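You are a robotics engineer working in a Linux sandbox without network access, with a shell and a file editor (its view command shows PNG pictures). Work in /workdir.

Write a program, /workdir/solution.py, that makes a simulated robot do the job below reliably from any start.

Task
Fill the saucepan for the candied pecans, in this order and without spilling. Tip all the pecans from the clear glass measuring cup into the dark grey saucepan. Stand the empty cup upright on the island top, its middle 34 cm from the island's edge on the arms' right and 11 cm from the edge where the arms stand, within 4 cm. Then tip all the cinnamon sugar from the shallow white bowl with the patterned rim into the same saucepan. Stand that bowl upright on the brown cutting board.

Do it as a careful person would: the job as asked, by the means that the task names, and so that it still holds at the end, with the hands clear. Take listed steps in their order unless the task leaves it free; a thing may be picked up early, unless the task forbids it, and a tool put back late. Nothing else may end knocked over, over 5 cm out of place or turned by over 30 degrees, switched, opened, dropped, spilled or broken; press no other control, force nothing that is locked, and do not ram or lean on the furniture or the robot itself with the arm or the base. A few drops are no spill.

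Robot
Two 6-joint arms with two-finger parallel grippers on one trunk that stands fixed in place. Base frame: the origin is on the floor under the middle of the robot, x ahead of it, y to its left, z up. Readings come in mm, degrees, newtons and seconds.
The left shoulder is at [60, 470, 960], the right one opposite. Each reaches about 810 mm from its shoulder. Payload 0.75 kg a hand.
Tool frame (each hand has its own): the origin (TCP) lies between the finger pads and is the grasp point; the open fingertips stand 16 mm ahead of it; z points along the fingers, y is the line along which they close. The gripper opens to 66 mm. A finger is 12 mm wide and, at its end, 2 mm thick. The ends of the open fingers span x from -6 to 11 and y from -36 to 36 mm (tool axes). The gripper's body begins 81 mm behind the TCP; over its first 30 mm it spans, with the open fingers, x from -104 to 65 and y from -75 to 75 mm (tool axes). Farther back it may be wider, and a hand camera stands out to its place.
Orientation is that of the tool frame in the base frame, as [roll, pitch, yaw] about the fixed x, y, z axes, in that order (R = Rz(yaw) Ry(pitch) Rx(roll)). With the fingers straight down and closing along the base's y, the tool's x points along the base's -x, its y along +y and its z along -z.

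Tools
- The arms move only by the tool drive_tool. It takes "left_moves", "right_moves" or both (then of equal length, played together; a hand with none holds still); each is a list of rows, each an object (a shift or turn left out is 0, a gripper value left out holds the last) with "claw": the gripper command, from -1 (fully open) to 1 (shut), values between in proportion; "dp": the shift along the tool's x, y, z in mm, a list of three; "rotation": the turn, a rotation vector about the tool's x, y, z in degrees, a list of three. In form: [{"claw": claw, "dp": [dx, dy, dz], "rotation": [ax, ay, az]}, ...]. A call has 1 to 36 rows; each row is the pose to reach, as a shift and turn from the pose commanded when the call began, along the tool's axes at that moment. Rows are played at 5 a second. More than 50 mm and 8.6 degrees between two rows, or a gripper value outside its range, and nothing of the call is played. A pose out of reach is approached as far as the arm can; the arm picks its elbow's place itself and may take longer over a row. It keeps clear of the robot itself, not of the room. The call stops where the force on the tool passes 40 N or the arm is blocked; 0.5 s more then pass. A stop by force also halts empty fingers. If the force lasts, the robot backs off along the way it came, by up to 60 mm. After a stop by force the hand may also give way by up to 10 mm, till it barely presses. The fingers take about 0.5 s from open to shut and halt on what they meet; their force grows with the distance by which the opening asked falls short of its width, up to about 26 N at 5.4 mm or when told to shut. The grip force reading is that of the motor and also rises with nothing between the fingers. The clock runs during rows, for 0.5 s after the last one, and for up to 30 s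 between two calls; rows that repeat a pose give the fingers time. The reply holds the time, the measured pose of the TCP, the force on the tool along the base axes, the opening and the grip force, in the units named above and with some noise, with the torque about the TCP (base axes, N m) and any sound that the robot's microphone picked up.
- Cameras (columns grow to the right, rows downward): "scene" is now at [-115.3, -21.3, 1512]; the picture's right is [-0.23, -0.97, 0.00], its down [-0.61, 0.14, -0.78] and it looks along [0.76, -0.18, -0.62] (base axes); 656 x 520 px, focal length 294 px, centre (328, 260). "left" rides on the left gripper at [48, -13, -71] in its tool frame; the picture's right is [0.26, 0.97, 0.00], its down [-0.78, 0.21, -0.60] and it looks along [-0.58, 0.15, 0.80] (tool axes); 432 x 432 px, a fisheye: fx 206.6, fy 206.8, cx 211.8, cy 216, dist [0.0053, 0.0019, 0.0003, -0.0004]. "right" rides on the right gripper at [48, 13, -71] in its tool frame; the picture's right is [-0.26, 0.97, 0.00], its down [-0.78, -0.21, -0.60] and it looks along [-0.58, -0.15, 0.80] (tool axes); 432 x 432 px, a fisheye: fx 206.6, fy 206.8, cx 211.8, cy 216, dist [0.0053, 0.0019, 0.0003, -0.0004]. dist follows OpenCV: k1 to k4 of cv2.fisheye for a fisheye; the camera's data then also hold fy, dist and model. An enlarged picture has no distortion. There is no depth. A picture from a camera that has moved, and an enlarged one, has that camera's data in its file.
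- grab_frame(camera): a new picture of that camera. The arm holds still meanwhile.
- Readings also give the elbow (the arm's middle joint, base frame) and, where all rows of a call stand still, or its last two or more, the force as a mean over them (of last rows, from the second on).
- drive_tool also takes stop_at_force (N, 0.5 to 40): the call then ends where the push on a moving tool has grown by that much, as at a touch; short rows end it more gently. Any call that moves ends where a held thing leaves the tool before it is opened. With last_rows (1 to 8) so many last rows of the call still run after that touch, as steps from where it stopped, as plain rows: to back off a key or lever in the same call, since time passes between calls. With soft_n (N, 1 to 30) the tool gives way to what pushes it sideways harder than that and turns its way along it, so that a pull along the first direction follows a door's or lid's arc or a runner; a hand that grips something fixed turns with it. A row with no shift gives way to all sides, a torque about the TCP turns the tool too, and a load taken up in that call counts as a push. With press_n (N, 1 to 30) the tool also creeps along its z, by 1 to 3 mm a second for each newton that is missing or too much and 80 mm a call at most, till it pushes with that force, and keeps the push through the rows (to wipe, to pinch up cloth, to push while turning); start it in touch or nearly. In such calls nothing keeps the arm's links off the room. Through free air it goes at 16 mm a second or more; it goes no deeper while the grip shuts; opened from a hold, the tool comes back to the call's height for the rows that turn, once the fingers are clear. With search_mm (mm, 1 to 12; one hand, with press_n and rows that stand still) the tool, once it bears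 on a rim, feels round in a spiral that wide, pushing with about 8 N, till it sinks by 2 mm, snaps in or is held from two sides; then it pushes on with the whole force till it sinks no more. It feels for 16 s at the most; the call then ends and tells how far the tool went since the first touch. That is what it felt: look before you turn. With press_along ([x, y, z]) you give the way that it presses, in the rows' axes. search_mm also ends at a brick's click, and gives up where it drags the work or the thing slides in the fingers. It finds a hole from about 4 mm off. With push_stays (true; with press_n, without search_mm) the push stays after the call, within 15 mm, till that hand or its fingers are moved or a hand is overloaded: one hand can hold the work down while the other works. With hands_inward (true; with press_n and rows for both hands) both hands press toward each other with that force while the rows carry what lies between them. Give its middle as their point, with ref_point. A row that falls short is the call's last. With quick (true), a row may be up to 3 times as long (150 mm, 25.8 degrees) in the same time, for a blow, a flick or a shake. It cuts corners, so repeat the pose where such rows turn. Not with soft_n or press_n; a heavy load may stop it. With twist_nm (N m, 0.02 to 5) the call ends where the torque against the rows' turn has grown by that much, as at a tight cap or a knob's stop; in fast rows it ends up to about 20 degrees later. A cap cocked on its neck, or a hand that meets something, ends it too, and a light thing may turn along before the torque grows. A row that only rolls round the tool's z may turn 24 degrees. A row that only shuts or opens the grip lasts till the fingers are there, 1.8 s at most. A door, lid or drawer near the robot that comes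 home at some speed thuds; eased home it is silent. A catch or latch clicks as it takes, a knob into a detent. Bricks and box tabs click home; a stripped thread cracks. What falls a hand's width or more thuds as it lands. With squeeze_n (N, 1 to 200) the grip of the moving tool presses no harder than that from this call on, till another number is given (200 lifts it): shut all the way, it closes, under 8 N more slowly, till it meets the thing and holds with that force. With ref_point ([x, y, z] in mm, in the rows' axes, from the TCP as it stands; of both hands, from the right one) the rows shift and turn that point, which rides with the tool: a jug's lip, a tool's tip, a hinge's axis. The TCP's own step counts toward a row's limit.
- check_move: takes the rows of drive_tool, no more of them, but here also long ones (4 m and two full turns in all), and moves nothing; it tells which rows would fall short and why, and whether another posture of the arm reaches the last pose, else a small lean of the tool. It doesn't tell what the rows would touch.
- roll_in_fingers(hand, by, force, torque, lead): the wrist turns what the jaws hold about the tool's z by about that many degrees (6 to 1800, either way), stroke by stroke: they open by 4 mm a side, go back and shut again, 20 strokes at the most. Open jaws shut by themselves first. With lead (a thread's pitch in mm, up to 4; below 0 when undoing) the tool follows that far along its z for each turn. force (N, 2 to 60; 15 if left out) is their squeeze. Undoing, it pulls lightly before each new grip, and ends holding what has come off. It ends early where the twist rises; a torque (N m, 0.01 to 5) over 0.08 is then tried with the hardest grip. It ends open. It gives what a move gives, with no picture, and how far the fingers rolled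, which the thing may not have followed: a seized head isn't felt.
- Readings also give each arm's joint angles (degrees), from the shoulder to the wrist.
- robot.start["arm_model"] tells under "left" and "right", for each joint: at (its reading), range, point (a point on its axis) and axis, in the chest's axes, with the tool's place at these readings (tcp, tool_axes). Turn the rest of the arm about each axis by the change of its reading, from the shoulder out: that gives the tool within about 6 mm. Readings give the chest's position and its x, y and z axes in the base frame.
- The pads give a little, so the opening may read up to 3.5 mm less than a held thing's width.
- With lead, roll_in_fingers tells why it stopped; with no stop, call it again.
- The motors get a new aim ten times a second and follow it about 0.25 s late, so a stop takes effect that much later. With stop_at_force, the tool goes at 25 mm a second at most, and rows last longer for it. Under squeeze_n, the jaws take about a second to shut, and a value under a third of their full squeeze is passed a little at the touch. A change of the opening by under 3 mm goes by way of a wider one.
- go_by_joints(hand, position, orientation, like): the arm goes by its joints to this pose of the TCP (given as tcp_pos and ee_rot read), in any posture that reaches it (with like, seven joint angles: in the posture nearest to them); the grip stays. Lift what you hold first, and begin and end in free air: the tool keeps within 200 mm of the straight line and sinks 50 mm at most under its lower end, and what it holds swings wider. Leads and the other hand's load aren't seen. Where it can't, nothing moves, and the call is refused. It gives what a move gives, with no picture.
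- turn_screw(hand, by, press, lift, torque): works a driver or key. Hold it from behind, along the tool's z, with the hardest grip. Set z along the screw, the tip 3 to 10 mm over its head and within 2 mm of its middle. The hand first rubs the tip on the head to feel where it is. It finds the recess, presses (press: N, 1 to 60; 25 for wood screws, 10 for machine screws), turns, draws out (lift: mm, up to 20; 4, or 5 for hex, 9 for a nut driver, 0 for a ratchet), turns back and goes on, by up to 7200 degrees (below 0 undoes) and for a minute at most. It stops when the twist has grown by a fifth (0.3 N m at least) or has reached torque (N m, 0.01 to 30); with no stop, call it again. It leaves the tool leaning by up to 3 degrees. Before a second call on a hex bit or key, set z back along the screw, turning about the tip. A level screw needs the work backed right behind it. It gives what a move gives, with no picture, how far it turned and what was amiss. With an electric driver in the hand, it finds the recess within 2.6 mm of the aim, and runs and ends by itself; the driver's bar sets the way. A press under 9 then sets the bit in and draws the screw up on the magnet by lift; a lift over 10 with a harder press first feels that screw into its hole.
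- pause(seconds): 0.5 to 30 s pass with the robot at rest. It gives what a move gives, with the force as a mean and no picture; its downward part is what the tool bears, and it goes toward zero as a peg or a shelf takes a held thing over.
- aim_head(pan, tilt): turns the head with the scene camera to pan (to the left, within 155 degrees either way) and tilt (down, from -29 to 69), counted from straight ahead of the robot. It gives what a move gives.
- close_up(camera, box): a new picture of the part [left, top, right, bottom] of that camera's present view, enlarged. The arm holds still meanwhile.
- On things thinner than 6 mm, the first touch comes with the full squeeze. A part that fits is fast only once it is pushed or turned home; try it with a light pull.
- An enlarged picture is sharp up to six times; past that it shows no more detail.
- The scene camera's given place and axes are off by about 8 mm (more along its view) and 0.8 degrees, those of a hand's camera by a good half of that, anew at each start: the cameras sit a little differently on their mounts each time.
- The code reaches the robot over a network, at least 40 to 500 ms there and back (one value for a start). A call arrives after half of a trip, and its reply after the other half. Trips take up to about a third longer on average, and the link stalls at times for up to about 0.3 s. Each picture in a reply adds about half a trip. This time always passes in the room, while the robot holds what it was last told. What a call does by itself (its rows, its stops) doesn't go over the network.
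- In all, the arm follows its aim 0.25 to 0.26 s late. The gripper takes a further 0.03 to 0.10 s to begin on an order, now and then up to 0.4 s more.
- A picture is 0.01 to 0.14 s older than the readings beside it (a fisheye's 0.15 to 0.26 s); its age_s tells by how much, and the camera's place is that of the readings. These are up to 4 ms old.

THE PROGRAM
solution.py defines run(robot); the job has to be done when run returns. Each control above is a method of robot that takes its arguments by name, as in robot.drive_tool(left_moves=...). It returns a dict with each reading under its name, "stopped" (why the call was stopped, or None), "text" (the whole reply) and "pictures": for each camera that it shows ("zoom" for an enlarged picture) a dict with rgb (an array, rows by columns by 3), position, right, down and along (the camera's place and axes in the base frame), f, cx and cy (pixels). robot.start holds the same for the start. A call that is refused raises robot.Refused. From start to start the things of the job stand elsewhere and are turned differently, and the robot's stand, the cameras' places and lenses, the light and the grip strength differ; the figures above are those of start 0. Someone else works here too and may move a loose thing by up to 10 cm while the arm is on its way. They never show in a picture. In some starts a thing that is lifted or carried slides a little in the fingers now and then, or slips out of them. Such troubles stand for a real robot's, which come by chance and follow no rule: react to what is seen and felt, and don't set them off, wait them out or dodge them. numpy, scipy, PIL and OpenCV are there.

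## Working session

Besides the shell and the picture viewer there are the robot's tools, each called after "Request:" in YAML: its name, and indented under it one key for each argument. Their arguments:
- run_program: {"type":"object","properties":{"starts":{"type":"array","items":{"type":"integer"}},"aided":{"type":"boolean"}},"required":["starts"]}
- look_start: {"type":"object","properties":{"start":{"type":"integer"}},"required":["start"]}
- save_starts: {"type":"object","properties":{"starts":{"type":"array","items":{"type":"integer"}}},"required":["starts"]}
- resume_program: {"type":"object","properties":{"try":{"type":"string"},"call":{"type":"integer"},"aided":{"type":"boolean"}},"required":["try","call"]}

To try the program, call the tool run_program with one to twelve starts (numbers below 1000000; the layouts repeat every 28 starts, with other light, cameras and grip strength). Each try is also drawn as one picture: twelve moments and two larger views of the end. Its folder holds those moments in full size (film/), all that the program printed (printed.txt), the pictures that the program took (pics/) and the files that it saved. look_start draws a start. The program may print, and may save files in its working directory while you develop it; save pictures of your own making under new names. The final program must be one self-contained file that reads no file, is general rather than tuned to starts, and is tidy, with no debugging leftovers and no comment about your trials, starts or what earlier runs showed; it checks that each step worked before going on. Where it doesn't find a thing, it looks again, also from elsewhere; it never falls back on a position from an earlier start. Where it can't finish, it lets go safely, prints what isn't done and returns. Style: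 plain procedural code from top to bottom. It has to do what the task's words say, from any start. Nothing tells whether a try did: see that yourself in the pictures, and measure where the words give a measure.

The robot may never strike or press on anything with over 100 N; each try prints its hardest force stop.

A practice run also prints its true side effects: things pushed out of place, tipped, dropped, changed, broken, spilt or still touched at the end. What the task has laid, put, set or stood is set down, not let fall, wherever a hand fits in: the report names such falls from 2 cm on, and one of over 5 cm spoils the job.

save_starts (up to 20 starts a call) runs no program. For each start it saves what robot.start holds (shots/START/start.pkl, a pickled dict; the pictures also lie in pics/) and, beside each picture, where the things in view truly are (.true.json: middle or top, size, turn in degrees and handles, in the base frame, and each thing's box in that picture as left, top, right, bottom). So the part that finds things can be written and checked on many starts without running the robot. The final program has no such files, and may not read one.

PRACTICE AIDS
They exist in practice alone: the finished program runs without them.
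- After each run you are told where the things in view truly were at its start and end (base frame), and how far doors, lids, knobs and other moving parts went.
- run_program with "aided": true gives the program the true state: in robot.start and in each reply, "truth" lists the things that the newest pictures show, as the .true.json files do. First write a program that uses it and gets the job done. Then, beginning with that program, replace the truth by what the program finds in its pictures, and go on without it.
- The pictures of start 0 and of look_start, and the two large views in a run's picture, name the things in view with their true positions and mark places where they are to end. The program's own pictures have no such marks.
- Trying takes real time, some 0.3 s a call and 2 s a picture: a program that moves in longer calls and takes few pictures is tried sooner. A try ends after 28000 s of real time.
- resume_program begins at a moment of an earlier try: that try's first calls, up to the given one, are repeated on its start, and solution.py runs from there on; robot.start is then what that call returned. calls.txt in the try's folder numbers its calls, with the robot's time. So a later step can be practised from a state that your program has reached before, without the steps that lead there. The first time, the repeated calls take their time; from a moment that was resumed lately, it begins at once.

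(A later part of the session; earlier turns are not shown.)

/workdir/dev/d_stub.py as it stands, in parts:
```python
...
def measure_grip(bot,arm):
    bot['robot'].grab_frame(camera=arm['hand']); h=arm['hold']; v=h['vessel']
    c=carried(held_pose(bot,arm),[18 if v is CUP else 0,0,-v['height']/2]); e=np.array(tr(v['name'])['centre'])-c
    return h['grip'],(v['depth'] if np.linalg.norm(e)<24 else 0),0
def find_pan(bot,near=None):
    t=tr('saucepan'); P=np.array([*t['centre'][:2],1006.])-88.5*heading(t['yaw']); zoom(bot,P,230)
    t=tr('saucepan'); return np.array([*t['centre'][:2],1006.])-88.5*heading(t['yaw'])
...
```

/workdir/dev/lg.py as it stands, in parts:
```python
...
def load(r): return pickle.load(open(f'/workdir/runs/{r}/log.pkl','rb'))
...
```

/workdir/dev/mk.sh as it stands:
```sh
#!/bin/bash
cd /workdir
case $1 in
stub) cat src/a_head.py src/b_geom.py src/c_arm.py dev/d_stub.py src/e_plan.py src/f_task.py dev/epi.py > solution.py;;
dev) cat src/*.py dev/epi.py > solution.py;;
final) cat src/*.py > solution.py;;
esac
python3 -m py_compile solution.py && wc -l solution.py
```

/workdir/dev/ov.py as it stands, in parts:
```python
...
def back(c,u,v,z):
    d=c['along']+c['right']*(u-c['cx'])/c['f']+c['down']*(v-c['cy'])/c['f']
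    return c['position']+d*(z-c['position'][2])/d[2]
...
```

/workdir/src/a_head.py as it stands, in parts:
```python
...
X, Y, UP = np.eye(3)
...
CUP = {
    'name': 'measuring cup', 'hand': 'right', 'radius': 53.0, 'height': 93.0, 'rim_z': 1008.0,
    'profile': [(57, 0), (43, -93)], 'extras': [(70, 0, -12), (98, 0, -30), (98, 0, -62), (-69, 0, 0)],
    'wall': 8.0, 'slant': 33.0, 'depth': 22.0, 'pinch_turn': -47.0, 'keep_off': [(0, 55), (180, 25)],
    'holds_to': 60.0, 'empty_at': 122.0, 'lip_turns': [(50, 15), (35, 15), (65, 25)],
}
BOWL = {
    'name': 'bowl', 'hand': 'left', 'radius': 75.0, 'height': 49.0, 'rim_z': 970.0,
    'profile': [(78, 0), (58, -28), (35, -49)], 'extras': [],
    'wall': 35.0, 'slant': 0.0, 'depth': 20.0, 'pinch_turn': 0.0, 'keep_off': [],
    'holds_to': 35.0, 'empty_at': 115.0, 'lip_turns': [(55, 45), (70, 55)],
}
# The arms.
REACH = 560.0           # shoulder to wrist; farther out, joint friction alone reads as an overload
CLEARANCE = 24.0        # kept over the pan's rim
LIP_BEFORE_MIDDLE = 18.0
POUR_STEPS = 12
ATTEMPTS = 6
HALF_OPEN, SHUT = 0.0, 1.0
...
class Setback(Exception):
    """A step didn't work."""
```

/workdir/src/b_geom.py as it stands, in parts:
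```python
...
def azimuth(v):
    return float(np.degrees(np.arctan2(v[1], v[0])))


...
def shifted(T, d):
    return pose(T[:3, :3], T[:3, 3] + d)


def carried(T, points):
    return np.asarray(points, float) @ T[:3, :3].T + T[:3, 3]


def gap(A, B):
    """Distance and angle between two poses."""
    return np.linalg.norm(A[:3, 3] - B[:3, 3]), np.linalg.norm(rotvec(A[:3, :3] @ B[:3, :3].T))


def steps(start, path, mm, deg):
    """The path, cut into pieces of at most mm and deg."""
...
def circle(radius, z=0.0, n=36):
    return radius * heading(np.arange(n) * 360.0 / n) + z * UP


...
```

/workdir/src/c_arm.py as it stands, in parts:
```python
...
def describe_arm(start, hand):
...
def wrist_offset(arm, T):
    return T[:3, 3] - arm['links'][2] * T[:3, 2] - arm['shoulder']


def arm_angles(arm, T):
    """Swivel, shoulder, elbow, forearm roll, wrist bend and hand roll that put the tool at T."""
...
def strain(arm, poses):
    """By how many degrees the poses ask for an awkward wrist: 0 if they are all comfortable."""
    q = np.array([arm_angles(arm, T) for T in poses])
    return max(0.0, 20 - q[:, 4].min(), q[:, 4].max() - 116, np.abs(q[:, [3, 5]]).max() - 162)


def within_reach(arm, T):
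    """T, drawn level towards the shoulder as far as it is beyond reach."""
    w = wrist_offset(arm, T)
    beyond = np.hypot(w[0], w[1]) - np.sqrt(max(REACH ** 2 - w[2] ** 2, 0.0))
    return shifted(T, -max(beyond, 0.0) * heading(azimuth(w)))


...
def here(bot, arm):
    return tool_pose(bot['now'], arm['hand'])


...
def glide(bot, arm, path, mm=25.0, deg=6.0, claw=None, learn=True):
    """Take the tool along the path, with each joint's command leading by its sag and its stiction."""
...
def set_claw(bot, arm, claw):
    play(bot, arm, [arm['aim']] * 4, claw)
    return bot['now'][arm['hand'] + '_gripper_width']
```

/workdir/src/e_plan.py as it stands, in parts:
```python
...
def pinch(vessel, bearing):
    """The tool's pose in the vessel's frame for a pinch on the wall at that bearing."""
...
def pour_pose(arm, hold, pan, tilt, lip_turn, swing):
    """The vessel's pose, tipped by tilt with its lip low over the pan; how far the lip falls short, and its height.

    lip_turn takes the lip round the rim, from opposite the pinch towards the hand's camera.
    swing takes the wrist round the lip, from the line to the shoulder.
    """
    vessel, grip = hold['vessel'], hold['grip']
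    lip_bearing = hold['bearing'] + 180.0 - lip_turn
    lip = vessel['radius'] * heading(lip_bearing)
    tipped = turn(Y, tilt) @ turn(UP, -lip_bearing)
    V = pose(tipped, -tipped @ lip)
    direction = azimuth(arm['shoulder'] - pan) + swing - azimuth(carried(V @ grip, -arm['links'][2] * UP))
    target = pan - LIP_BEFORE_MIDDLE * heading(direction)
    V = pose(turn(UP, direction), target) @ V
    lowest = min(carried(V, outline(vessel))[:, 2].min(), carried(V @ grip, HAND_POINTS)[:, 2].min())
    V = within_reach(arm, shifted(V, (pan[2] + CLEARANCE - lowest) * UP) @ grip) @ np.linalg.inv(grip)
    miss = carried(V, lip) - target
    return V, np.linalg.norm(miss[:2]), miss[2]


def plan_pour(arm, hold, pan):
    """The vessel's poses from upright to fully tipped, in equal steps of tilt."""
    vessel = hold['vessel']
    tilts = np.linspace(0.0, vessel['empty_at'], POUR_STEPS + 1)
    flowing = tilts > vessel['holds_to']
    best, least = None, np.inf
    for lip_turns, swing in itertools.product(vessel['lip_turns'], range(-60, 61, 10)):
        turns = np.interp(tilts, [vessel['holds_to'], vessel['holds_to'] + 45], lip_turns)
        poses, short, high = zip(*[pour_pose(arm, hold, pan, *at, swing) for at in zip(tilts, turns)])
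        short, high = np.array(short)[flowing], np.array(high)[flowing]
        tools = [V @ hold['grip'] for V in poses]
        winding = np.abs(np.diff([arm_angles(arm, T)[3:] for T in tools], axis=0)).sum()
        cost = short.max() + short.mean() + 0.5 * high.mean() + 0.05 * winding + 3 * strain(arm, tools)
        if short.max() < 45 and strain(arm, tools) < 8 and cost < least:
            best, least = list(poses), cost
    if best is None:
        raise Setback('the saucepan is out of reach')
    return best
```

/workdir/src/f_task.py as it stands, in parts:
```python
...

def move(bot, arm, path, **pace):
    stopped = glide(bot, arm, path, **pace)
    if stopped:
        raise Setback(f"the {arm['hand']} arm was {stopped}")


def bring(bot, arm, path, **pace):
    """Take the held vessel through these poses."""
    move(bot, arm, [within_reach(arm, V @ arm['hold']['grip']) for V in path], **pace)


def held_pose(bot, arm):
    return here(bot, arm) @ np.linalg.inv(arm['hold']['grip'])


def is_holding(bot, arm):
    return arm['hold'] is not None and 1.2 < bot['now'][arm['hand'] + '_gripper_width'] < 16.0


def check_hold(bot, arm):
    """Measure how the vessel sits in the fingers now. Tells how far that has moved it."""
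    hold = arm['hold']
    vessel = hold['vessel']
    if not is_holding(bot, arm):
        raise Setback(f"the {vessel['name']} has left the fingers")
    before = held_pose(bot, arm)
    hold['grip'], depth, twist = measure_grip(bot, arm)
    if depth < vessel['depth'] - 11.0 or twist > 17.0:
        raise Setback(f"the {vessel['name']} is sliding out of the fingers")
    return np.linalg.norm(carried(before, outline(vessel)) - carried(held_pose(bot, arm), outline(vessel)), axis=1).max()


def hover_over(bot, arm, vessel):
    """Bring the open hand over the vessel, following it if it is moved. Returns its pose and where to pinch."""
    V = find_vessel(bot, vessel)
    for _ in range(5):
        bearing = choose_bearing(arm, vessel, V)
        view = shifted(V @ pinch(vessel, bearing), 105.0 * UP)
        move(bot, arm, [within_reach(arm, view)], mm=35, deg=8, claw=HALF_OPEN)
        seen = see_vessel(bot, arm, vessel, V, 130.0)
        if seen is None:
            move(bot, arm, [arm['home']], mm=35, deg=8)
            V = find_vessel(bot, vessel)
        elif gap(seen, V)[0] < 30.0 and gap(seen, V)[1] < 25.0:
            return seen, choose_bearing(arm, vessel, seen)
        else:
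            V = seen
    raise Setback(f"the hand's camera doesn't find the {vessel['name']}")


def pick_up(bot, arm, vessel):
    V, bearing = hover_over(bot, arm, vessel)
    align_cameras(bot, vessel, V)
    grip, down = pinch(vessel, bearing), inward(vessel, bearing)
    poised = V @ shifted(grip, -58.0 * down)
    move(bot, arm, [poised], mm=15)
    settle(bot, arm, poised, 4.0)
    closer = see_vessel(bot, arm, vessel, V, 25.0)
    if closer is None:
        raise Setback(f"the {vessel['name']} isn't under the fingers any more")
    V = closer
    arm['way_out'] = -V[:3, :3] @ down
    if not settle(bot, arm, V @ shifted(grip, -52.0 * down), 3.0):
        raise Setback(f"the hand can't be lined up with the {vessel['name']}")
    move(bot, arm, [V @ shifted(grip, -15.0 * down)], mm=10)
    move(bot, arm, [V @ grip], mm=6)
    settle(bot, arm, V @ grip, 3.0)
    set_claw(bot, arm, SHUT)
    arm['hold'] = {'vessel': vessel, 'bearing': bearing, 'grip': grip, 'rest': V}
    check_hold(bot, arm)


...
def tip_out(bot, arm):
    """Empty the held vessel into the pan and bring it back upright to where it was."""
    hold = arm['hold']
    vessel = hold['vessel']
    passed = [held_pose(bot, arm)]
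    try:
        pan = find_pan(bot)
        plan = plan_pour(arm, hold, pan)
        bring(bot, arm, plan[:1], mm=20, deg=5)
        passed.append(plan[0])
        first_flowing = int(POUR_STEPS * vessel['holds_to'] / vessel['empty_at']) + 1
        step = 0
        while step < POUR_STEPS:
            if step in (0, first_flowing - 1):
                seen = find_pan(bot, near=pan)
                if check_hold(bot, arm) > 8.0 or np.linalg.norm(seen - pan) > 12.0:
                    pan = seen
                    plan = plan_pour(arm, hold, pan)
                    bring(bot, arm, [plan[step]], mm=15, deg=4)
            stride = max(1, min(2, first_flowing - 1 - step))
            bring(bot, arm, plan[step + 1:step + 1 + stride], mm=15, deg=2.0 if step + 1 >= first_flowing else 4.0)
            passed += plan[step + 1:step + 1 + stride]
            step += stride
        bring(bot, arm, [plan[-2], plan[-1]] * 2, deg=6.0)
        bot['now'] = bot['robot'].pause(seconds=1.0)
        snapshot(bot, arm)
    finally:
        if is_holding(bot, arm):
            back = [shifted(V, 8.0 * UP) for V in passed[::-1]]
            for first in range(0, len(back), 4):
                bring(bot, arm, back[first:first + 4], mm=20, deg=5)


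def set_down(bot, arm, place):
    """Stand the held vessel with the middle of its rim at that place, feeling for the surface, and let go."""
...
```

```bash
cd /workdir; python3 - <<'EOF'
s=open('src/f_task.py').read()
s=s.replace('''def move(bot, arm, path, **pace):
    stopped = glide(bot, arm, path, **pace)
    if stopped:
        raise Setback(f"the {arm['hand']} arm was {stopped}")


def bring(bot, arm, path, **pace):
    """Take the held vessel through these poses."""
    move(bot, arm, [within_reach(arm, V @ arm['hold']['grip']) for V in path], **pace)
''','''def move(bot, arm, path, tries=1, **pace):
    """Glide along the path. In free air, where only the joints' friction can stop the arm, give it several tries."""
    for _ in range(tries):
        origin = here(bot, arm)
        stopped = glide(bot, arm, path, **pace)
        if not stopped:
            return
        if 'force' not in stopped:
            break
        path = steps(origin, path, 10.0, 3.0)
        path = path[int(np.argmin([np.dot(gap(T, here(bot, arm)), (1, 3)) for T in path])):]
    raise Setback(f"the {arm['hand']} arm was {stopped}")


def bring(bot, arm, path, **pace):
    """Take the held vessel through these poses."""
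    move(bot, arm, [within_reach(arm, V @ arm['hold']['grip']) for V in path], tries=5, **pace)
''')
s=s.replace("1.2 < bot['now'][arm['hand'] + '_gripper_width'] < 16.0","bot['now'][arm['hand'] + '_gripper_width'] > 1.2")
s=s.replace('''    before = held_pose(bot, arm)
    hold['grip'], depth, twist''','''    if bot['now'][arm['hand'] + '_gripper_width'] > hold['width'] + 4.0:
        raise Setback(f"the {vessel['name']} is prying the fingers apart")
    before = held_pose(bot, arm)
    hold['grip'], depth, twist''')
s=s.replace('''    set_claw(bot, arm, SHUT)
    arm['hold'] = {'vessel': vessel, 'bearing': bearing, 'grip': grip, 'rest': V}
''','''    width = min(set_claw(bot, arm, SHUT), 9.0)
    arm['hold'] = {'vessel': vessel, 'bearing': bearing, 'grip': grip, 'rest': V, 'width': width}
''')
s=s.replace("move(bot, arm, [within_reach(arm, view)], mm=35","move(bot, arm, [within_reach(arm, view)], tries=3, mm=35")
s=s.replace("move(bot, arm, [arm['home']], mm=35","move(bot, arm, [arm['home']], tries=3, mm=35")
old=s[s.index("        bring(bot, arm, plan[:1], mm=20, deg=5)"):s.index("        bring(bot, arm, [plan[-2], plan[-1]] * 2")]
new='''        for step in range(len(plan)):
            flowing = step > 1
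            if step in (1, 2):
                seen = find_pan(bot, near=pan)
                if check_hold(bot, arm) > 8.0 or np.linalg.norm(seen - pan) > 12.0:
                    pan = seen
                    plan = plan_pour(arm, hold, pan)
                    bring(bot, arm, [plan[step - 1]], mm=15, deg=4)
            passed.append(plan[step])
            bring(bot, arm, [plan[step]], mm=15, deg=2.0 if flowing else 4.0)
'''
s=s.replace(old,new)
s=s.replace('''            back = [shifted(V, 8.0 * UP) for V in passed[::-1]]
            for first in range(0, len(back), 4):
                bring(bot, arm, back[first:first + 4], mm=20, deg=5)
''','''            back = [shifted(V, 8.0 * UP) for V in passed[-2::-1]]
            for first in range(0, len(back), 3):
                bring(bot, arm, back[first:first + 3], mm=15, deg=4)
''')
s=s.replace('''    if is_holding(bot, arm):
        set_down(bot, arm, arm['hold']['rest'][:3, 3])
''','''    hold = arm['hold']
    if is_holding(bot, arm):
        low = shifted(hold['rest'] @ pinch(hold['vessel'], hold['bearing']), 35.0 * UP)
        if here(bot, arm)[2, 3] > low[2, 3]:
            glide(bot, arm, [low], mm=20)
    if is_holding(bot, arm):
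        hold['grip'] = measure_grip(bot, arm)[0]
        set_down(bot, arm, hold['rest'][:3, 3])
''')
open('src/f_task.py','w').write(s)
s=open('src/e_plan.py').read()
s=s.replace('''    """The vessel's poses from upright to fully tipped, in equal steps of tilt."""
    vessel = hold['vessel']
    tilts = np.linspace(0.0, vessel['empty_at'], POUR_STEPS + 1)
''','''    """The vessel's poses: two on the way to the tilt up to which it holds its contents, then on till it is empty."""
    vessel = hold['vessel']
    tilts = np.r_[0.5 * vessel['holds_to'], np.linspace(vessel['holds_to'], vessel['empty_at'], 8)]
''')
s=s.replace('''        cost = short.max() + short.mean() + 0.5 * high.mean() + 0.05 * winding + 3 * strain(arm, tools)
''','''        stretch = np.mean([max(np.linalg.norm(wrist_offset(arm, T)) - EASY_REACH, 0.0) for T in tools])
        cost = short.max() + short.mean() + 0.5 * (high.mean() + stretch) + 0.05 * winding + 3 * strain(arm, tools)
''')
s=s.replace('''    V = within_reach(arm, shifted(V, (pan[2] + CLEARANCE - lowest) * UP) @ grip) @ np.linalg.inv(grip)
''','''    reach = REACH if tilt >= vessel['holds_to'] else EASY_REACH
    V = within_reach(arm, shifted(V, (pan[2] + CLEARANCE - lowest) * UP) @ grip, reach) @ np.linalg.inv(grip)
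''')
open('src/e_plan.py','w').write(s)
s=open('src/c_arm.py').read()
s=s.replace("def within_reach(arm, T):","def within_reach(arm, T, reach=REACH):").replace("max(REACH ** 2","max(reach ** 2")
open('src/c_arm.py','w').write(s)
s=open('src/a_head.py').read()
s=s.replace("POUR_STEPS = 12\n","").replace("REACH = 560.0           # shoulder to wrist; farther out, joint friction alone reads as an overload\n","REACH = 556.0           # shoulder to wrist; farther out, joint friction alone reads as an overload\nEASY_REACH = 525.0\n")
open('src/a_head.py','w').write(s)
EOF
dev/mk.sh stub
cat > dev/tplan.py <<'EOF'
import pickle,time
for f in ('a_head','b_geom','c_arm','e_plan'): exec(open(f'/workdir/src/{f}.py').read())
np.set_printoptions(suppress=True,linewidth=200)
S=pickle.load(open('/workdir/shots/0/start.pkl','rb'))
for v in (CUP,BOWL):
    arm=describe_arm(S,v['hand'])
    hold={'bearing':60,'vessel':v,'grip':pinch(v,60)}
    for pan in ([460,47],[460,-53],[510,97],[460,97],[510,-3],[530,117],[560,47],[400,-100]):
        t=time.time()
        try: P=plan_pour(arm,hold,np.array([*pan,1006.]))
        except Setback as e: print(pan,e); continue
        T=[V@hold['grip'] for V in P]; q=np.array([arm_angles(arm,t) for t in T])
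        lips=[]
        for V in P:
            c=carried(V,circle(v['radius'],0,120)); lips.append(c[c[:,2].argmin()]-[*pan,1006])
        lips=np.array(lips)
        print(pan,'reach',np.int_([np.linalg.norm(wrist_offset(arm,t)) for t in T]),'lip r',np.int_(np.hypot(*lips[:,:2].T)),'h',np.int_(lips[:,2]),'dir',int(azimuth(P[-3][:3,2])),'V0',np.int_(P[0][:3,3]),'roll',q[[0,-1],3].round(),'bend',q[:,4].min().round(),q[:,4].max().round(),'tw',q[[0,-1],5].round(),round(time.time()-t,2))
EOF
python3 dev/tplan.py
```

```text
578 solution.py
[460, 47] reach [525 541 529 518 510 502 494 486 484] lip r [88 18 18 18 18 18 18 18 18] h [99 61 48 33 30 27 27 38 66] dir -71 V0 [ 356   24 1132] roll [ 51. 156.] bend 42.0 65.0 tw [-55. -62.] 0.27
[460, -53] reach [525 499 489 478 472 466 460 454 453] lip r [42 18 18 18 18 18 18 18 17] h [99 61 48 33 30 27 27 38 66] dir -57 V0 [ 378  -42 1132] roll [ 56. 134.] bend 67.0 85.0 tw [-71. -41.] 0.25
[510, 97] reach [525 555 556 556 556 556 555 556 556] lip r [145  41  30  21  19  16  16  17  17] h [99 61 48 38 36 36 40 63 87] dir -70 V0 [ 375   37 1131] roll [ 55. 154.] bend 42.0 59.0 tw [-64. -65.] 0.28
[460, 97] reach [525 556 556 549 542 536 531 528 528] lip r [116  18  17  18  18  18  18  18  18] h [99 61 48 38 36 36 40 63 87] dir -66 V0 [ 347   54 1131] roll [ 55. 156.] bend 45.0 59.0 tw [-64. -67.] 0.25
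[510, -3] reach [525 537 524 513 505 497 489 481 479] lip r [83 18 18 18 18 18 18 18 18] h [99 61 48 33 30 27 27 38 66] dir -77 V0 [ 408  -10 1132] roll [ 51. 156.] bend 42.0 65.0 tw [-55. -62.] 0.26
[530, 117] the saucepan is out of reach
[560, 47] reach [525 556 556 556 556 556 555 552 552] lip r [141  37  26  19  17  16  18  18  18] h [99 61 48 38 36 36 40 63 87] dir -75 V0 [ 423    4 1131] roll [ 55. 155.] bend 42.0 59.0 tw [-64. -65.] 0.2
[400, -100] reach [498 449 435 420 409 400 392 384 384] lip r [18 18 18 18 18 18 18 18 18] h [99 61 48 33 27 27 27 38 66] dir -56 V0 [ 338  -84 1131] roll [ 52. 133.] bend 68.0 89.0 tw [-66. -44.] 0.21
[460, 47] reach [502 516 521 524 521 508 480 450 421] lip r [18 18 18 18 18 18 18 18 18] h [58 41 30 26 26 26 26 26 26] dir -153 V0 [ 443  135 1087] roll [ 32. 109.] bend 54.0 84.0 tw [-136.  -77.] 0.17
[460, -53] reach [525 556 556 556 556 554 521 487 455] lip r [36 22 27 27 22 18 18 18 18] h [58 41 30 26 26 26 26 26 26] dir -179 V0 [ 471   51 1087] roll [ 24. 135.] bend 24.0 73.0 tw [-108.  -96.] 0.14
[510, 97] reach [504 518 523 526 523 510 482 452 423] lip r [18 18 18 18 18 18 18 18 18] h [58 41 30 26 26 26 26 26 26] dir -146 V0 [ 483  182 1087] roll [ 32. 109.] bend 54.0 84.0 tw [-136.  -77.] 0.16
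[460, 97] reach [517 524 526 528 526 518 498 476 456] lip r [18 18 18 18 18 18 18 18 18] h [58 41 30 26 26 26 26 26 26] dir -129 V0 [ 409  171 1087] roll [32. 95.] bend 81.0 101.0 tw [-158.  -68.] 0.17
[510, -3] reach [525 556 556 556 556 549 516 482 449] lip r [31 19 23 23 19 18 18 18 18] h [58 41 30 26 26 26 26 26 26] dir -172 V0 [ 513   98 1087] roll [ 24. 135.] bend 24.0 73.0 tw [-108.  -97.] 0.13
[530, 117] reach [506 520 526 529 525 512 484 454 426] lip r [18 18 18 18 18 18 18 18 18] h [58 41 30 26 26 26 26 26 26] dir -143 V0 [ 499  201 1087] roll [ 32. 109.] bend 54.0 85.0 tw [-135.  -77.] 0.17
[560, 47] reach [525 556 556 556 556 551 518 484 451] lip r [32 20 24 25 20 18 18 18 18] h [58 41 30 26 26 26 26 26 26] dir -166 V0 [ 550  149 1087] roll [ 24. 135.] bend 24.0 73.0 tw [-108.  -96.] 0.15
[400, -100] reach [525 556 556 556 556 556 526 491 459] lip r [40 25 31 32 25 16 18 18 18] h [58 41 30 26 26 26 26 26 26] dir 174 V0 [ 420    7 1087] roll [ 24. 134.] bend 24.0 73.0 tw [-108.  -96.] 0.15
```

Request:
run_program:
  starts: [10,13,14,15,16,17,18,19,20,21,22,23]
  aided: true

```text
start 10: the program ran to its end; ended at 65 s after 52 calls; force stops 11, the hardest at 40 N; side effects: measuring cup tipped; measuring cup is still touched; measuring cup does not stay where it was left; picture: runs/015_start10/film.png
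truly, at the start (base frame, mm): glass measuring cup middle [534.0, -129.0, 961.0], turned -75.0 degrees; saucepan middle [598.0, 97.0, 988.0], turned 0.0 degrees; island top middle [990.0, 477.0, 898.0], turned 90.0 degrees; patterned bowl middle [542.0, 282.0, 946.0], turned -179.0 degrees
truly, at the end (base frame, mm): glass measuring cup middle [465.0, 122.0, 1069.0], turned -73.0 degrees; saucepan middle [598.0, 98.0, 988.0], turned 0.0 degrees; island top middle [990.0, 477.0, 898.0], turned 90.0 degrees; patterned bowl middle [542.0, 282.0, 946.0], turned -179.0 degrees; cutting board top [622.0, 156.0, 921.0], turned 90.0 degrees; cutting board middle [622.0, 156.0, 918.0], turned 89.0 degrees; island top drawer middle [554.0, -70.0, 752.0], slid to 0.0 (shut 0.0, open 390.0); sugar spoon middle [706.0, -185.0, 962.0], turned -88.0 degrees; small green bowl middle [706.0, -213.0, 949.0], turned 90.0 degrees
truly, parts that move: island top drawer slides from 0 (shut) to 390 (open) mm: 0 at the start, 0 to 0 on the way, 0 at the end
Setback: the right arm was stopped in row 6 (right hand): the force on the tool passed its limit at 40 N (the readings are from after the stop); the commanded pose is now the measured one.
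Giving up, as the right arm was stopped in row 7 (right hand): the force on the tool passed its limit at 40 N (the readings are from after the stop); the commanded pose is now the measured one. Not done: tip the pecans into the saucepan; stand the cup on the island top; tip the cinnamon sugar into the saucepan; stand the bowl on the cutting board.

start 13: the program ran to its end; ended at 142 s after 112 calls; force stops 0; side effects: none; picture: runs/015_start13/film.png
truly, at the start (base frame, mm): glass measuring cup middle [484.0, -179.0, 961.0], turned -75.0 degrees; saucepan middle [548.0, 47.0, 988.0], turned 0.0 degrees; island top middle [940.0, 427.0, 898.0], turned 90.0 degrees; patterned bowl middle [618.0, 243.0, 946.0], turned -94.0 degrees
truly, at the end (base frame, mm): glass measuring cup middle [408.0, -158.0, 961.0], turned -68.0 degrees; saucepan middle [548.0, 47.0, 988.0], turned 0.0 degrees; island top middle [940.0, 427.0, 898.0], turned 90.0 degrees; patterned bowl middle [619.0, 237.0, 946.0], turned -106.0 degrees; cutting board top [572.0, 106.0, 921.0], turned 90.0 degrees
truly, parts that move: island top drawer slides from 0 (shut) to 390 (open) mm: 0 at the start, 0 to 0 on the way, 0 at the end

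start 14: the program ran to its end; ended at 150 s after 111 calls; force stops 0; side effects: none; picture: runs/015_start14/film.png
truly, at the start (base frame, mm): glass measuring cup middle [484.0, -179.0, 961.0], turned -75.0 degrees; saucepan middle [548.0, 47.0, 988.0], turned 0.0 degrees; island top middle [940.0, 427.0, 898.0], turned 90.0 degrees; patterned bowl middle [531.0, 266.0, 946.0], turned 6.0 degrees
truly, at the end (base frame, mm): glass measuring cup middle [413.0, -158.0, 961.0], turned -77.0 degrees; saucepan middle [548.0, 47.0, 988.0], turned 0.0 degrees; island top middle [940.0, 427.0, 898.0], turned 90.0 degrees; patterned bowl middle [535.0, 268.0, 946.0], turned 6.0 degrees; cutting board top [572.0, 106.0, 921.0], turned 90.0 degrees
truly, parts that move: island top drawer slides from 0 (shut) to 390 (open) mm: 0 at the start, 0 to 0 on the way, 0 at the end

start 15: the program ran to its end; ended at 166 s after 113 calls; force stops 0; side effects: none; picture: runs/015_start15/film.png
truly, at the start (base frame, mm): glass measuring cup middle [484.0, -179.0, 961.0], turned -75.0 degrees; saucepan middle [548.0, 47.0, 988.0], turned 0.0 degrees; island top middle [940.0, 427.0, 898.0], turned 90.0 degrees; patterned bowl middle [507.0, 256.0, 946.0], turned 94.0 degrees
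truly, at the end (base frame, mm): glass measuring cup middle [408.0, -160.0, 961.0], turned -69.0 degrees; saucepan middle [548.0, 47.0, 988.0], turned 0.0 degrees; island top middle [940.0, 427.0, 898.0], turned 90.0 degrees; patterned bowl middle [514.0, 258.0, 946.0], turned 100.0 degrees
truly, parts that move: island top drawer slides from 0 (shut) to 390 (open) mm: 0 at the start, 0 to 0 on the way, 0 at the end

start 16: the program ran to its end; ended at 142 s after 114 calls; force stops 0; side effects: none; picture: runs/015_start16/film.png
truly, at the start (base frame, mm): glass measuring cup middle [484.0, -279.0, 961.0], turned -75.0 degrees; saucepan middle [548.0, -53.0, 988.0], turned 0.0 degrees; island top middle [940.0, 327.0, 898.0], turned 90.0 degrees; patterned bowl middle [518.0, 145.0, 946.0], turned -78.0 degrees; small green bowl middle [656.0, -363.0, 949.0], turned 90.0 degrees
truly, at the end (base frame, mm): glass measuring cup middle [409.0, -259.0, 961.0], turned -64.0 degrees; saucepan middle [548.0, -53.0, 988.0], turned 0.0 degrees; island top middle [940.0, 327.0, 898.0], turned 90.0 degrees; patterned bowl middle [524.0, 149.0, 946.0], turned -74.0 degrees; cutting board top [572.0, 6.0, 921.0], turned 90.0 degrees; small green bowl middle [656.0, -363.0, 949.0], turned 90.0 degrees
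truly, parts that move: island top drawer slides from 0 (shut) to 390 (open) mm: 0 at the start, 0 to 0 on the way, 0 at the end

start 17: the program ran to its end; ended at 400 s after 375 calls; force stops 25, the hardest at 40 N; side effects: saucepan was pushed out of place; something was spilt; picture: runs/015_start17/film.png
truly, at the start (base frame, mm): glass measuring cup middle [484.0, -129.0, 961.0], turned -75.0 degrees; saucepan middle [548.0, 97.0, 988.0], turned 0.0 degrees; island top middle [940.0, 477.0, 898.0], turned 90.0 degrees; patterned bowl middle [536.0, 299.0, 946.0], turned -169.0 degrees
truly, at the end (base frame, mm): glass measuring cup middle [423.0, -86.0, 976.0], turned -50.0 degrees; saucepan middle [459.0, -35.0, 989.0], turned 71.0 degrees; island top middle [940.0, 477.0, 898.0], turned 90.0 degrees; patterned bowl middle [582.0, 239.0, 946.0], turned 103.0 degrees; cutting board top [572.0, 156.0, 921.0], turned 90.0 degrees
truly, parts that move: island top drawer slides from 0 (shut) to 390 (open) mm: 0 at the start, 0 to 0 on the way, 0 at the end
Setback: the right arm was stopped in row 6 (right hand): the force on the tool passed its limit at 40 N (the readings are from after the stop); the commanded pose is now the measured one.
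Setback: the right arm was stopped in row 5 (right hand): the force on the tool passed its limit at 40 N (the readings are from after the stop); the commanded pose is now the measured one.
Setback: the saucepan is out of reach.
Setback: the saucepan is out of reach.
Setback: the saucepan is out of reach.
Setback: the saucepan is out of reach.
Setback: the saucepan is out of reach.
Setback: the saucepan is out of reach.
Giving up, as the bowl has had all its attempts. Not done: tip the cinnamon sugar into the saucepan; stand the bowl on the cutting board.

start 18: the program ran to its end; ended at 177 s after 113 calls; force stops 0; side effects: none; picture: runs/015_start18/film.png
truly, at the start (base frame, mm): glass measuring cup middle [484.0, -179.0, 961.0], turned -75.0 degrees; saucepan middle [548.0, 47.0, 988.0], turned 0.0 degrees; island top middle [940.0, 427.0, 898.0], turned 90.0 degrees; patterned bowl middle [607.0, 234.0, 946.0], turned -177.0 degrees
truly, at the end (base frame, mm): glass measuring cup middle [404.0, -155.0, 961.0], turned -52.0 degrees; saucepan middle [548.0, 47.0, 988.0], turned 0.0 degrees; island top middle [940.0, 427.0, 898.0], turned 90.0 degrees; patterned bowl middle [611.0, 234.0, 946.0], turned -177.0 degrees; cutting board top [572.0, 106.0, 921.0], turned 90.0 degrees
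truly, parts that move: island top drawer slides from 0 (shut) to 390 (open) mm: 0 at the start, 0 to 0 on the way, 0 at the end

start 19: the program ran to its end; ended at 137 s after 114 calls; force stops 0; side effects: none; picture: runs/015_start19/film.png
truly, at the start (base frame, mm): glass measuring cup middle [484.0, -279.0, 961.0], turned -75.0 degrees; saucepan middle [548.0, -53.0, 988.0], turned 0.0 degrees; island top middle [940.0, 327.0, 898.0], turned 90.0 degrees; patterned bowl middle [556.0, 156.0, 946.0], turned -10.0 degrees; small green bowl middle [656.0, -363.0, 949.0], turned 90.0 degrees; sugar spoon middle [656.0, -335.0, 962.0], turned -88.0 degrees
truly, at the end (base frame, mm): glass measuring cup middle [414.0, -261.0, 961.0], turned -54.0 degrees; saucepan middle [548.0, -53.0, 988.0], turned 0.0 degrees; island top middle [940.0, 327.0, 898.0], turned 90.0 degrees; patterned bowl middle [559.0, 150.0, 946.0], turned -16.0 degrees; cutting board top [572.0, 6.0, 921.0], turned 90.0 degrees; small green bowl middle [656.0, -363.0, 949.0], turned 90.0 degrees; sugar spoon middle [656.0, -335.0, 962.0], turned -88.0 degrees
truly, parts that move: island top drawer slides from 0 (shut) to 390 (open) mm: 0 at the start, 0 to 0 on the way, 0 at the end

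start 20: the program ran to its end; ended at 180 s after 114 calls; force stops 0; side effects: something was spilt; picture: runs/015_start20/film.png
truly, at the start (base frame, mm): glass measuring cup middle [534.0, -229.0, 961.0], turned -75.0 degrees; saucepan middle [598.0, -3.0, 988.0], turned 0.0 degrees; island top middle [990.0, 377.0, 898.0], turned 90.0 degrees; patterned bowl middle [546.0, 199.0, 946.0], turned -170.0 degrees
truly, at the end (base frame, mm): glass measuring cup middle [462.0, -208.0, 961.0], turned -66.0 degrees; saucepan middle [598.0, -3.0, 988.0], turned 0.0 degrees; island top middle [990.0, 377.0, 898.0], turned 90.0 degrees; patterned bowl middle [547.0, 193.0, 946.0], turned -171.0 degrees
truly, parts that move: island top drawer slides from 0 (shut) to 390 (open) mm: 0 at the start, 0 to 0 on the way, 0 at the end

start 21: the program ran to its end; ended at 167 s after 113 calls; force stops 0; side effects: none; picture: runs/015_start21/film.png
truly, at the start (base frame, mm): glass measuring cup middle [484.0, -179.0, 961.0], turned -75.0 degrees; saucepan middle [548.0, 47.0, 988.0], turned 0.0 degrees; island top middle [940.0, 427.0, 898.0], turned 90.0 degrees; patterned bowl middle [496.0, 264.0, 946.0], turned -97.0 degrees
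truly, at the end (base frame, mm): glass measuring cup middle [407.0, -152.0, 961.0], turned -51.0 degrees; saucepan middle [548.0, 47.0, 988.0], turned 0.0 degrees; island top middle [940.0, 427.0, 898.0], turned 90.0 degrees; patterned bowl middle [501.0, 262.0, 946.0], turned -97.0 degrees
truly, parts that move: island top drawer slides from 0 (shut) to 390 (open) mm: 0 at the start, 0 to 0 on the way, 0 at the end

start 22: the program ran to its end; ended at 135 s after 112 calls; force stops 0; side effects: none; picture: runs/015_start22/film.png
truly, at the start (base frame, mm): glass measuring cup middle [484.0, -179.0, 961.0], turned -75.0 degrees; saucepan middle [548.0, 47.0, 988.0], turned 0.0 degrees; island top middle [940.0, 427.0, 898.0], turned 90.0 degrees; patterned bowl middle [517.0, 248.0, 946.0], turned -171.0 degrees
truly, at the end (base frame, mm): glass measuring cup middle [402.0, -153.0, 961.0], turned -57.0 degrees; saucepan middle [548.0, 47.0, 988.0], turned 0.0 degrees; island top middle [940.0, 427.0, 898.0], turned 90.0 degrees; patterned bowl middle [522.0, 249.0, 946.0], turned -170.0 degrees
truly, parts that move: island top drawer slides from 0 (shut) to 390 (open) mm: 0 at the start, 0 to 0 on the way, 0 at the end

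start 23: the program ran to its end; ended at 159 s after 114 calls; force stops 0; side effects: none; picture: runs/015_start23/film.png
truly, at the start (base frame, mm): glass measuring cup middle [484.0, -179.0, 961.0], turned -75.0 degrees; saucepan middle [548.0, 47.0, 988.0], turned 0.0 degrees; island top middle [940.0, 427.0, 898.0], turned 90.0 degrees; patterned bowl middle [491.0, 235.0, 946.0], turned -90.0 degrees
truly, at the end (base frame, mm): glass measuring cup middle [411.0, -162.0, 961.0], turned -73.0 degrees; saucepan middle [548.0, 47.0, 988.0], turned 0.0 degrees; island top middle [940.0, 427.0, 898.0], turned 90.0 degrees; patterned bowl middle [496.0, 235.0, 946.0], turned -91.0 degrees
truly, parts that move: island top drawer slides from 0 (shut) to 390 (open) mm: 0 at the start, 0 to 0 on the way, 0 at the end
```

```bash
cd /workdir; for a in "015_start10 22 52" "015_start17 22 50" "015_start20 22 42"; do echo "== $a"; python3 dev/lg.py $a | grep -v pic | sed 's/stopped in row \([0-9]*\).*/STOP \1/' | cut -c1-170; done
```

```text
== 015_start10 22 52
23 t24 tip_out p[ 323   40 1124] sag[-0.1  1.3 -0.9  1. ] F[-4 -6 -2] w6.8 V[ 345   77 1096] y-43 t34 z[1009 1184] PAN[598  97 988] y0  
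26 t27 tip_out p[ 415  119 1118] sag[-0.   1.8 -0.4  1.3] F[-18 -22  -7] w6.8 V[ 435  159 1096] y-47 t63 z[ 997 1194]  
29 t30 tip_out p[ 423  121 1126] sag[0.1 2.5 0.  1.9] F[4 3 1] w6.8 V[ 441  162 1102] y-58 t72 z[1010 1194]  
30 t32 tip_out p[ 440  120 1126] sag[-0.1  2.  -0.7  1.5] F[-21 -21  -7] w6.8 V[ 455  163 1100] y-96 t81 z[1010 1189]  
31 t33 tip_out p[ 456  116 1134] sag[-0.   2.  -0.7  1.3] F[-10 -11  -4] w6.7 V[ 469  161 1106] y-155 t89 z[1017 1196]  
32 t35 tip_out p[ 470  110 1136] sag[ 0.1  2.4 -0.1  1.1] F[ 9 10 -2] w6.5 V[ 481  155 1107] y-176 t95 z[1011 1203]  
33 t37 tip_out p[ 484  102 1151] sag[-0.   2.6 -0.5  0.8] F[-19 -21  -7] w6.1 V[ 493  148 1122] y173 t100 z[1021 1223]  
34 t39 tip_out p[ 494   89 1171] sag[-0.   2.6 -0.4  1.2] F[-6 -5 -1] w6.1 V[ 501  139 1146] y161 t109 z[1041 1251]  
35 t41 tip_out p[ 500   73 1193] sag[ 0.   2.5 -0.4  1.1] F[-2 -2 -1] w6.1 V[ 505  126 1174] y151 t118 z[1068 1280]  
36 t43 tip_out p[ 497   76 1188] sag[ 0.1  2.3 -0.4  0.4] F[-14 -15  -3] w5.8 V[ 504  129 1169] y149 t118 z[1064 1275]  
37 t45 tip_out p[ 498   75 1189] sag[ 0.1  2.3 -0.6  1.2] F[-11 -11  -2] w5.8 V[ 504  128 1170] y148 t118 z[1064 1276]  
40 t48 tip_out p[ 470  112 1142] sag[ 0.1  2.3 -0.6  1.2] F[ 11  11 -13] w5.8 V[ 483  156 1115] y-178 t93 z[1023 1207]  
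41 t49 tip_out p[ 464  114 1134] sag[-0.1  3.5  0.2  1. ] F[-8 -9 -2] w5.8 V[ 479  157 1107] y-168 t90 z[1018 1196] STOP 3
42 t51 tip_out p[ 466  114 1134] sag[-0.1  3.5  0.2  1. ] F[5 6 0] w5.8 V[ 480  156 1107] y-169 t91 z[1018 1196] STOP 5
43 t52 tip_out p[ 465  114 1135] sag[-0.1  3.5  0.2  1. ] F[ 2  3 -2] w5.8 V[ 479  156 1108] y-170 t91 z[1019 1197] STOP 5
44 t54 tip_out p[ 466  112 1137] sag[-0.1  3.5  0.2  1. ] F[-3 -4 -2] w5.8 V[ 480  156 1110] y-174 t92 z[1020 1200] STOP 4
45 t55 tip_out p[ 461  115 1131] sag[-0.1  3.5  0.2  1. ] F[5 5 1] w5.8 V[ 475  157 1104] y-159 t89 z[1016 1192] STOP 6
46 t56 let_go p[ 465  106 1105] sag[-0.1  3.5  0.2  1. ] F[-19 -20  -4] w5.0 V[ 481  147 1078] y-146 t87 z[ 990 1165] STOP 3
48 t58 let_go>set_down p[ 461  102 1100] sag[-0.1  3.5  0.2  1. ] F[-15 -18  -2] w4.9 V[ 479  141 1073] y-118 t83 z[ 983 1162] STOP 4
49 t60 let_go>set_down p[ 462   96 1099] sag[-0.1  3.5  0.2  1. ] F[-2 -2  0] w4.9 V[ 480  135 1072] y-103 t80 z[ 982 1161] STOP 5
50 t61 let_go>set_down p[ 457   95 1099] sag[-0.1  3.5  0.2  1. ] F[-5 -6  0] w4.9 V[ 476  133 1070] y-93 t77 z[ 980 1161] PAN[598  98 988] y0 STOP 5
51 t63 let_go>set_down p[ 458   91 1093] sag[-0.1  3.5  0.2  1. ] F[-5 -5  0] w4.9 V[ 478  128 1065] y-86 t74 z[ 974 1156] STOP 4
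52 t65 let_go>set_down p[ 443   86 1098] sag[-0.1  3.5  0.2  1. ] F[2 2 1] w4.9 V[ 465  121 1070] y-72 t67 z[ 978 1161] STOP 7
== 015_start17 22 50
23 t20 tip_out p[ 293   53 1127] sag[-0.2  1.8 -0.3  1.3] F[-12 -16 -12] w6.8 V[ 317   86 1103] y-48 t32 z[1021 1185] PAN[548  97 988] y0  
26 t23 tip_out p[ 384  135 1116] sag[-0.3  1.6 -0.4  1.7] F[-16 -21  -7] w6.8 V[ 408  171 1100] y-58 t62 z[1007 1194]  
29 t25 tip_out p[ 393  140 1128] sag[ 0.1  2.3 -0.5  1.6] F[ -9 -13  -4] w6.8 V[ 416  177 1110] y-77 t71 z[1017 1203]  
30 t27 tip_out p[ 402  133 1123] sag[-0.   2.3 -0.1  1.2] F[14 18 -3] w6.8 V[ 422  171 1103] y-113 t80 z[1008 1199]  
31 t29 tip_out p[ 415  127 1119] sag[ 0.1  2.5 -0.1  1.7] F[ 23  28 -11] w6.8 V[ 432  165 1098] y-148 t88 z[1004 1192]  
32 t30 tip_out p[ 416  126 1115] sag[ 0.1  3.6 -0.2  1.4] F[-7 -9 -4] w6.8 V[ 433  164 1093] y-149 t88 z[ 999 1188] STOP 2
33 t31 tip_out p[ 420  123 1114] sag[ 0.1  3.6 -0.2  1.4] F[4 3 0] w6.8 V[ 436  161 1092] y-154 t90 z[ 998 1186] STOP 4
34 t32 tip_out p[ 421  124 1120] sag[ 0.1  3.6 -0.2  1.4] F[-3 -3 -2] w6.8 V[ 437  162 1098] y-156 t91 z[1004 1193] STOP 5
35 t34 tip_out p[ 423  122 1122] sag[ 0.1  3.6 -0.2  1.4] F[-1 -1 -2] w6.8 V[ 439  161 1101] y-158 t92 z[1006 1196] STOP 5
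36 t35 tip_out p[ 424  122 1116] sag[ 0.1  3.6 -0.2  1.4] F[3 4 0] w6.8 V[ 440  160 1093] y-159 t92 z[ 997 1190] STOP 4
37 t37 tip_out p[ 392  139 1126] sag[ 0.1  3.6 -0.2  1.4] F[ 17  21 -20] w6.8 V[ 415  176 1109] y-76 t71 z[1016 1202]  
38 t38 tip_out p[ 387  140 1118] sag[ 0.   4.  -0.1  0.8] F[-1 -3 -1] w6.8 V[ 409  177 1101] y-69 t67 z[1009 1193] STOP 3
39 t40 tip_out p[ 391  138 1112] sag[ 0.   4.  -0.1  0.8] F[ 3  2 -2] w6.8 V[ 413  174 1094] y-74 t68 z[1000 1188] STOP 3
40 t41 tip_out p[ 388  139 1112] sag[ 0.   4.  -0.1  0.8] F[ 1  0 -1] w6.8 V[ 410  175 1094] y-73 t67 z[1000 1188] STOP 5
41 t42 tip_out p[ 390  138 1113] sag[ 0.   4.  -0.1  0.8] F[3 4 0] w6.8 V[ 413  174 1095] y-74 t69 z[1001 1188] STOP 3
42 t44 tip_out p[ 388  139 1115] sag[ 0.   4.  -0.1  0.8] F[ 1 -1 -1] w6.8 V[ 410  175 1096] y-73 t68 z[1003 1190] STOP 6
43 t45 let_go p[ 388  130 1098] sag[ 0.   4.  -0.1  0.8] F[-15 -18  -4] w6.8 V[ 411  166 1078] y-75 t66 z[ 983 1173] STOP 3
45 t47 let_go>set_down p[ 382  119 1101] sag[ 0.   4.  -0.1  0.8] F[-10 -12  -2] w6.8 V[ 406  152 1080] y-74 t60 z[ 984 1175] STOP 4
46 t48 let_go>set_down p[ 380  116 1101] sag[ 0.   4.  -0.1  0.8] F[-6 -8 -1] w6.7 V[ 405  149 1078] y-72 t57 z[ 984 1173] STOP 5
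47 t50 let_go>set_down p[ 380  112 1099] sag[ 0.   4.  -0.1  0.8] F[-1  0  0] w6.8 V[ 405  143 1076] y-71 t54 z[ 982 1170] STOP 5
48 t51 let_go>set_down p[ 376  110 1100] sag[ 0.   4.  -0.1  0.8] F[0 1 1] w6.8 V[ 402  140 1076] y-71 t52 z[ 982 1170] STOP 4
49 t59 let_go>set_down p[ 416 -103 1078] sag[ 0.   4.  -0.1  0.8] F[16 13 -2] w6.8 V[ 455  -92 1054] y-69 t6 z[ 999 1109]  
50 t60 let_go>set_down p[ 434 -135 1077] sag[ 0.   4.  -0.1  0.8] F[18 14 -2] w6.8 V[ 473 -124 1053] y-69 t6 z[ 998 1108]  
== 015_start20 22 42
23 t29 tip_out p[ 355   -2 1132] sag[-0.2  1.6 -0.6  0.9] F[-16 -16 -13] w7.0 V[ 384   21 1113] y-54 t35 z[1028 1198] PAN[598  -3 988] y0  
26 t33 tip_out p[ 448   57 1128] sag[-0.2  1.8 -0.1  1.4] F[-18 -17  -9] w7.0 V[ 487   78 1115] y-82 t64 z[1019 1211]  
29 t36 tip_out p[ 456   53 1129] sag[-0.1  2.  -0.5  1.4] F[22 20 -5] w7.0 V[ 495   73 1114] y-107 t73 z[1016 1212]  
30 t39 tip_out p[ 466   43 1131] sag[-0.1  2.5 -0.2  1.6] F[21 19 -7] w6.8 V[ 505   63 1115] y-138 t81 z[1017 1214]  
31 t41 tip_out p[ 478   33 1136] sag[-0.1  2.4 -0.2  1.6] F[19 18 -6] w6.7 V[ 518   51 1120] y-159 t86 z[1023 1216]  
32 t43 tip_out p[ 486   22 1135] sag[-0.   2.4 -0.2  1. ] F[20 20 -7] w6.7 V[ 524   41 1118] y-177 t94 z[1020 1217]  
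33 t45 tip_out p[ 498    8 1140] sag[-0.   2.4 -0.5  1. ] F[20 18 -7] w6.5 V[ 534   28 1124] y171 t103 z[1020 1228]  
34 t47 tip_out p[ 502   -7 1152] sag[-0.   2.2 -0.5  0.9] F[2 3 2] w6.7 V[ 539   13 1140] y160 t111 z[1034 1246]  
35 t49 tip_out p[ 506  -22 1170] sag[-0.1  1.9 -0.3  0.8] F[10  9 -2] w6.7 V[ 543   -1 1163] y152 t121 z[1057 1269]  
36 t51 tip_out p[ 504  -22 1171] sag[-0.   2.1 -0.3  0.5] F[18 16 -8] w6.5 V[ 542    0 1164] y153 t120 z[1058 1270]  
37 t53 tip_out p[ 504  -22 1171] sag[-0.   2.1 -0.4  0.7] F[16 14 -7] w6.5 V[ 542   -1 1165] y152 t120 z[1059 1271]  
40 t57 tip_out p[ 486   23 1147] sag[-0.   2.1 -0.4  0.7] F[-16 -15  -7] w6.5 V[ 524   42 1131] y-177 t94 z[1032 1229]  
41 t60 tip_out p[ 453   52 1140] sag[-0.2  1.9 -0.3  0.9] F[-18 -16  -6] w6.5 V[ 494   71 1127] y-94 t70 z[1031 1223]  
42 t67 tip_out p[ 488 -225 1121] sag[-0.1  1.9 -0.3  1.1] F[ -4   0 -13] w6.5 V[ 528 -220 1098] y-68 t7 z[1041 1155]  
```

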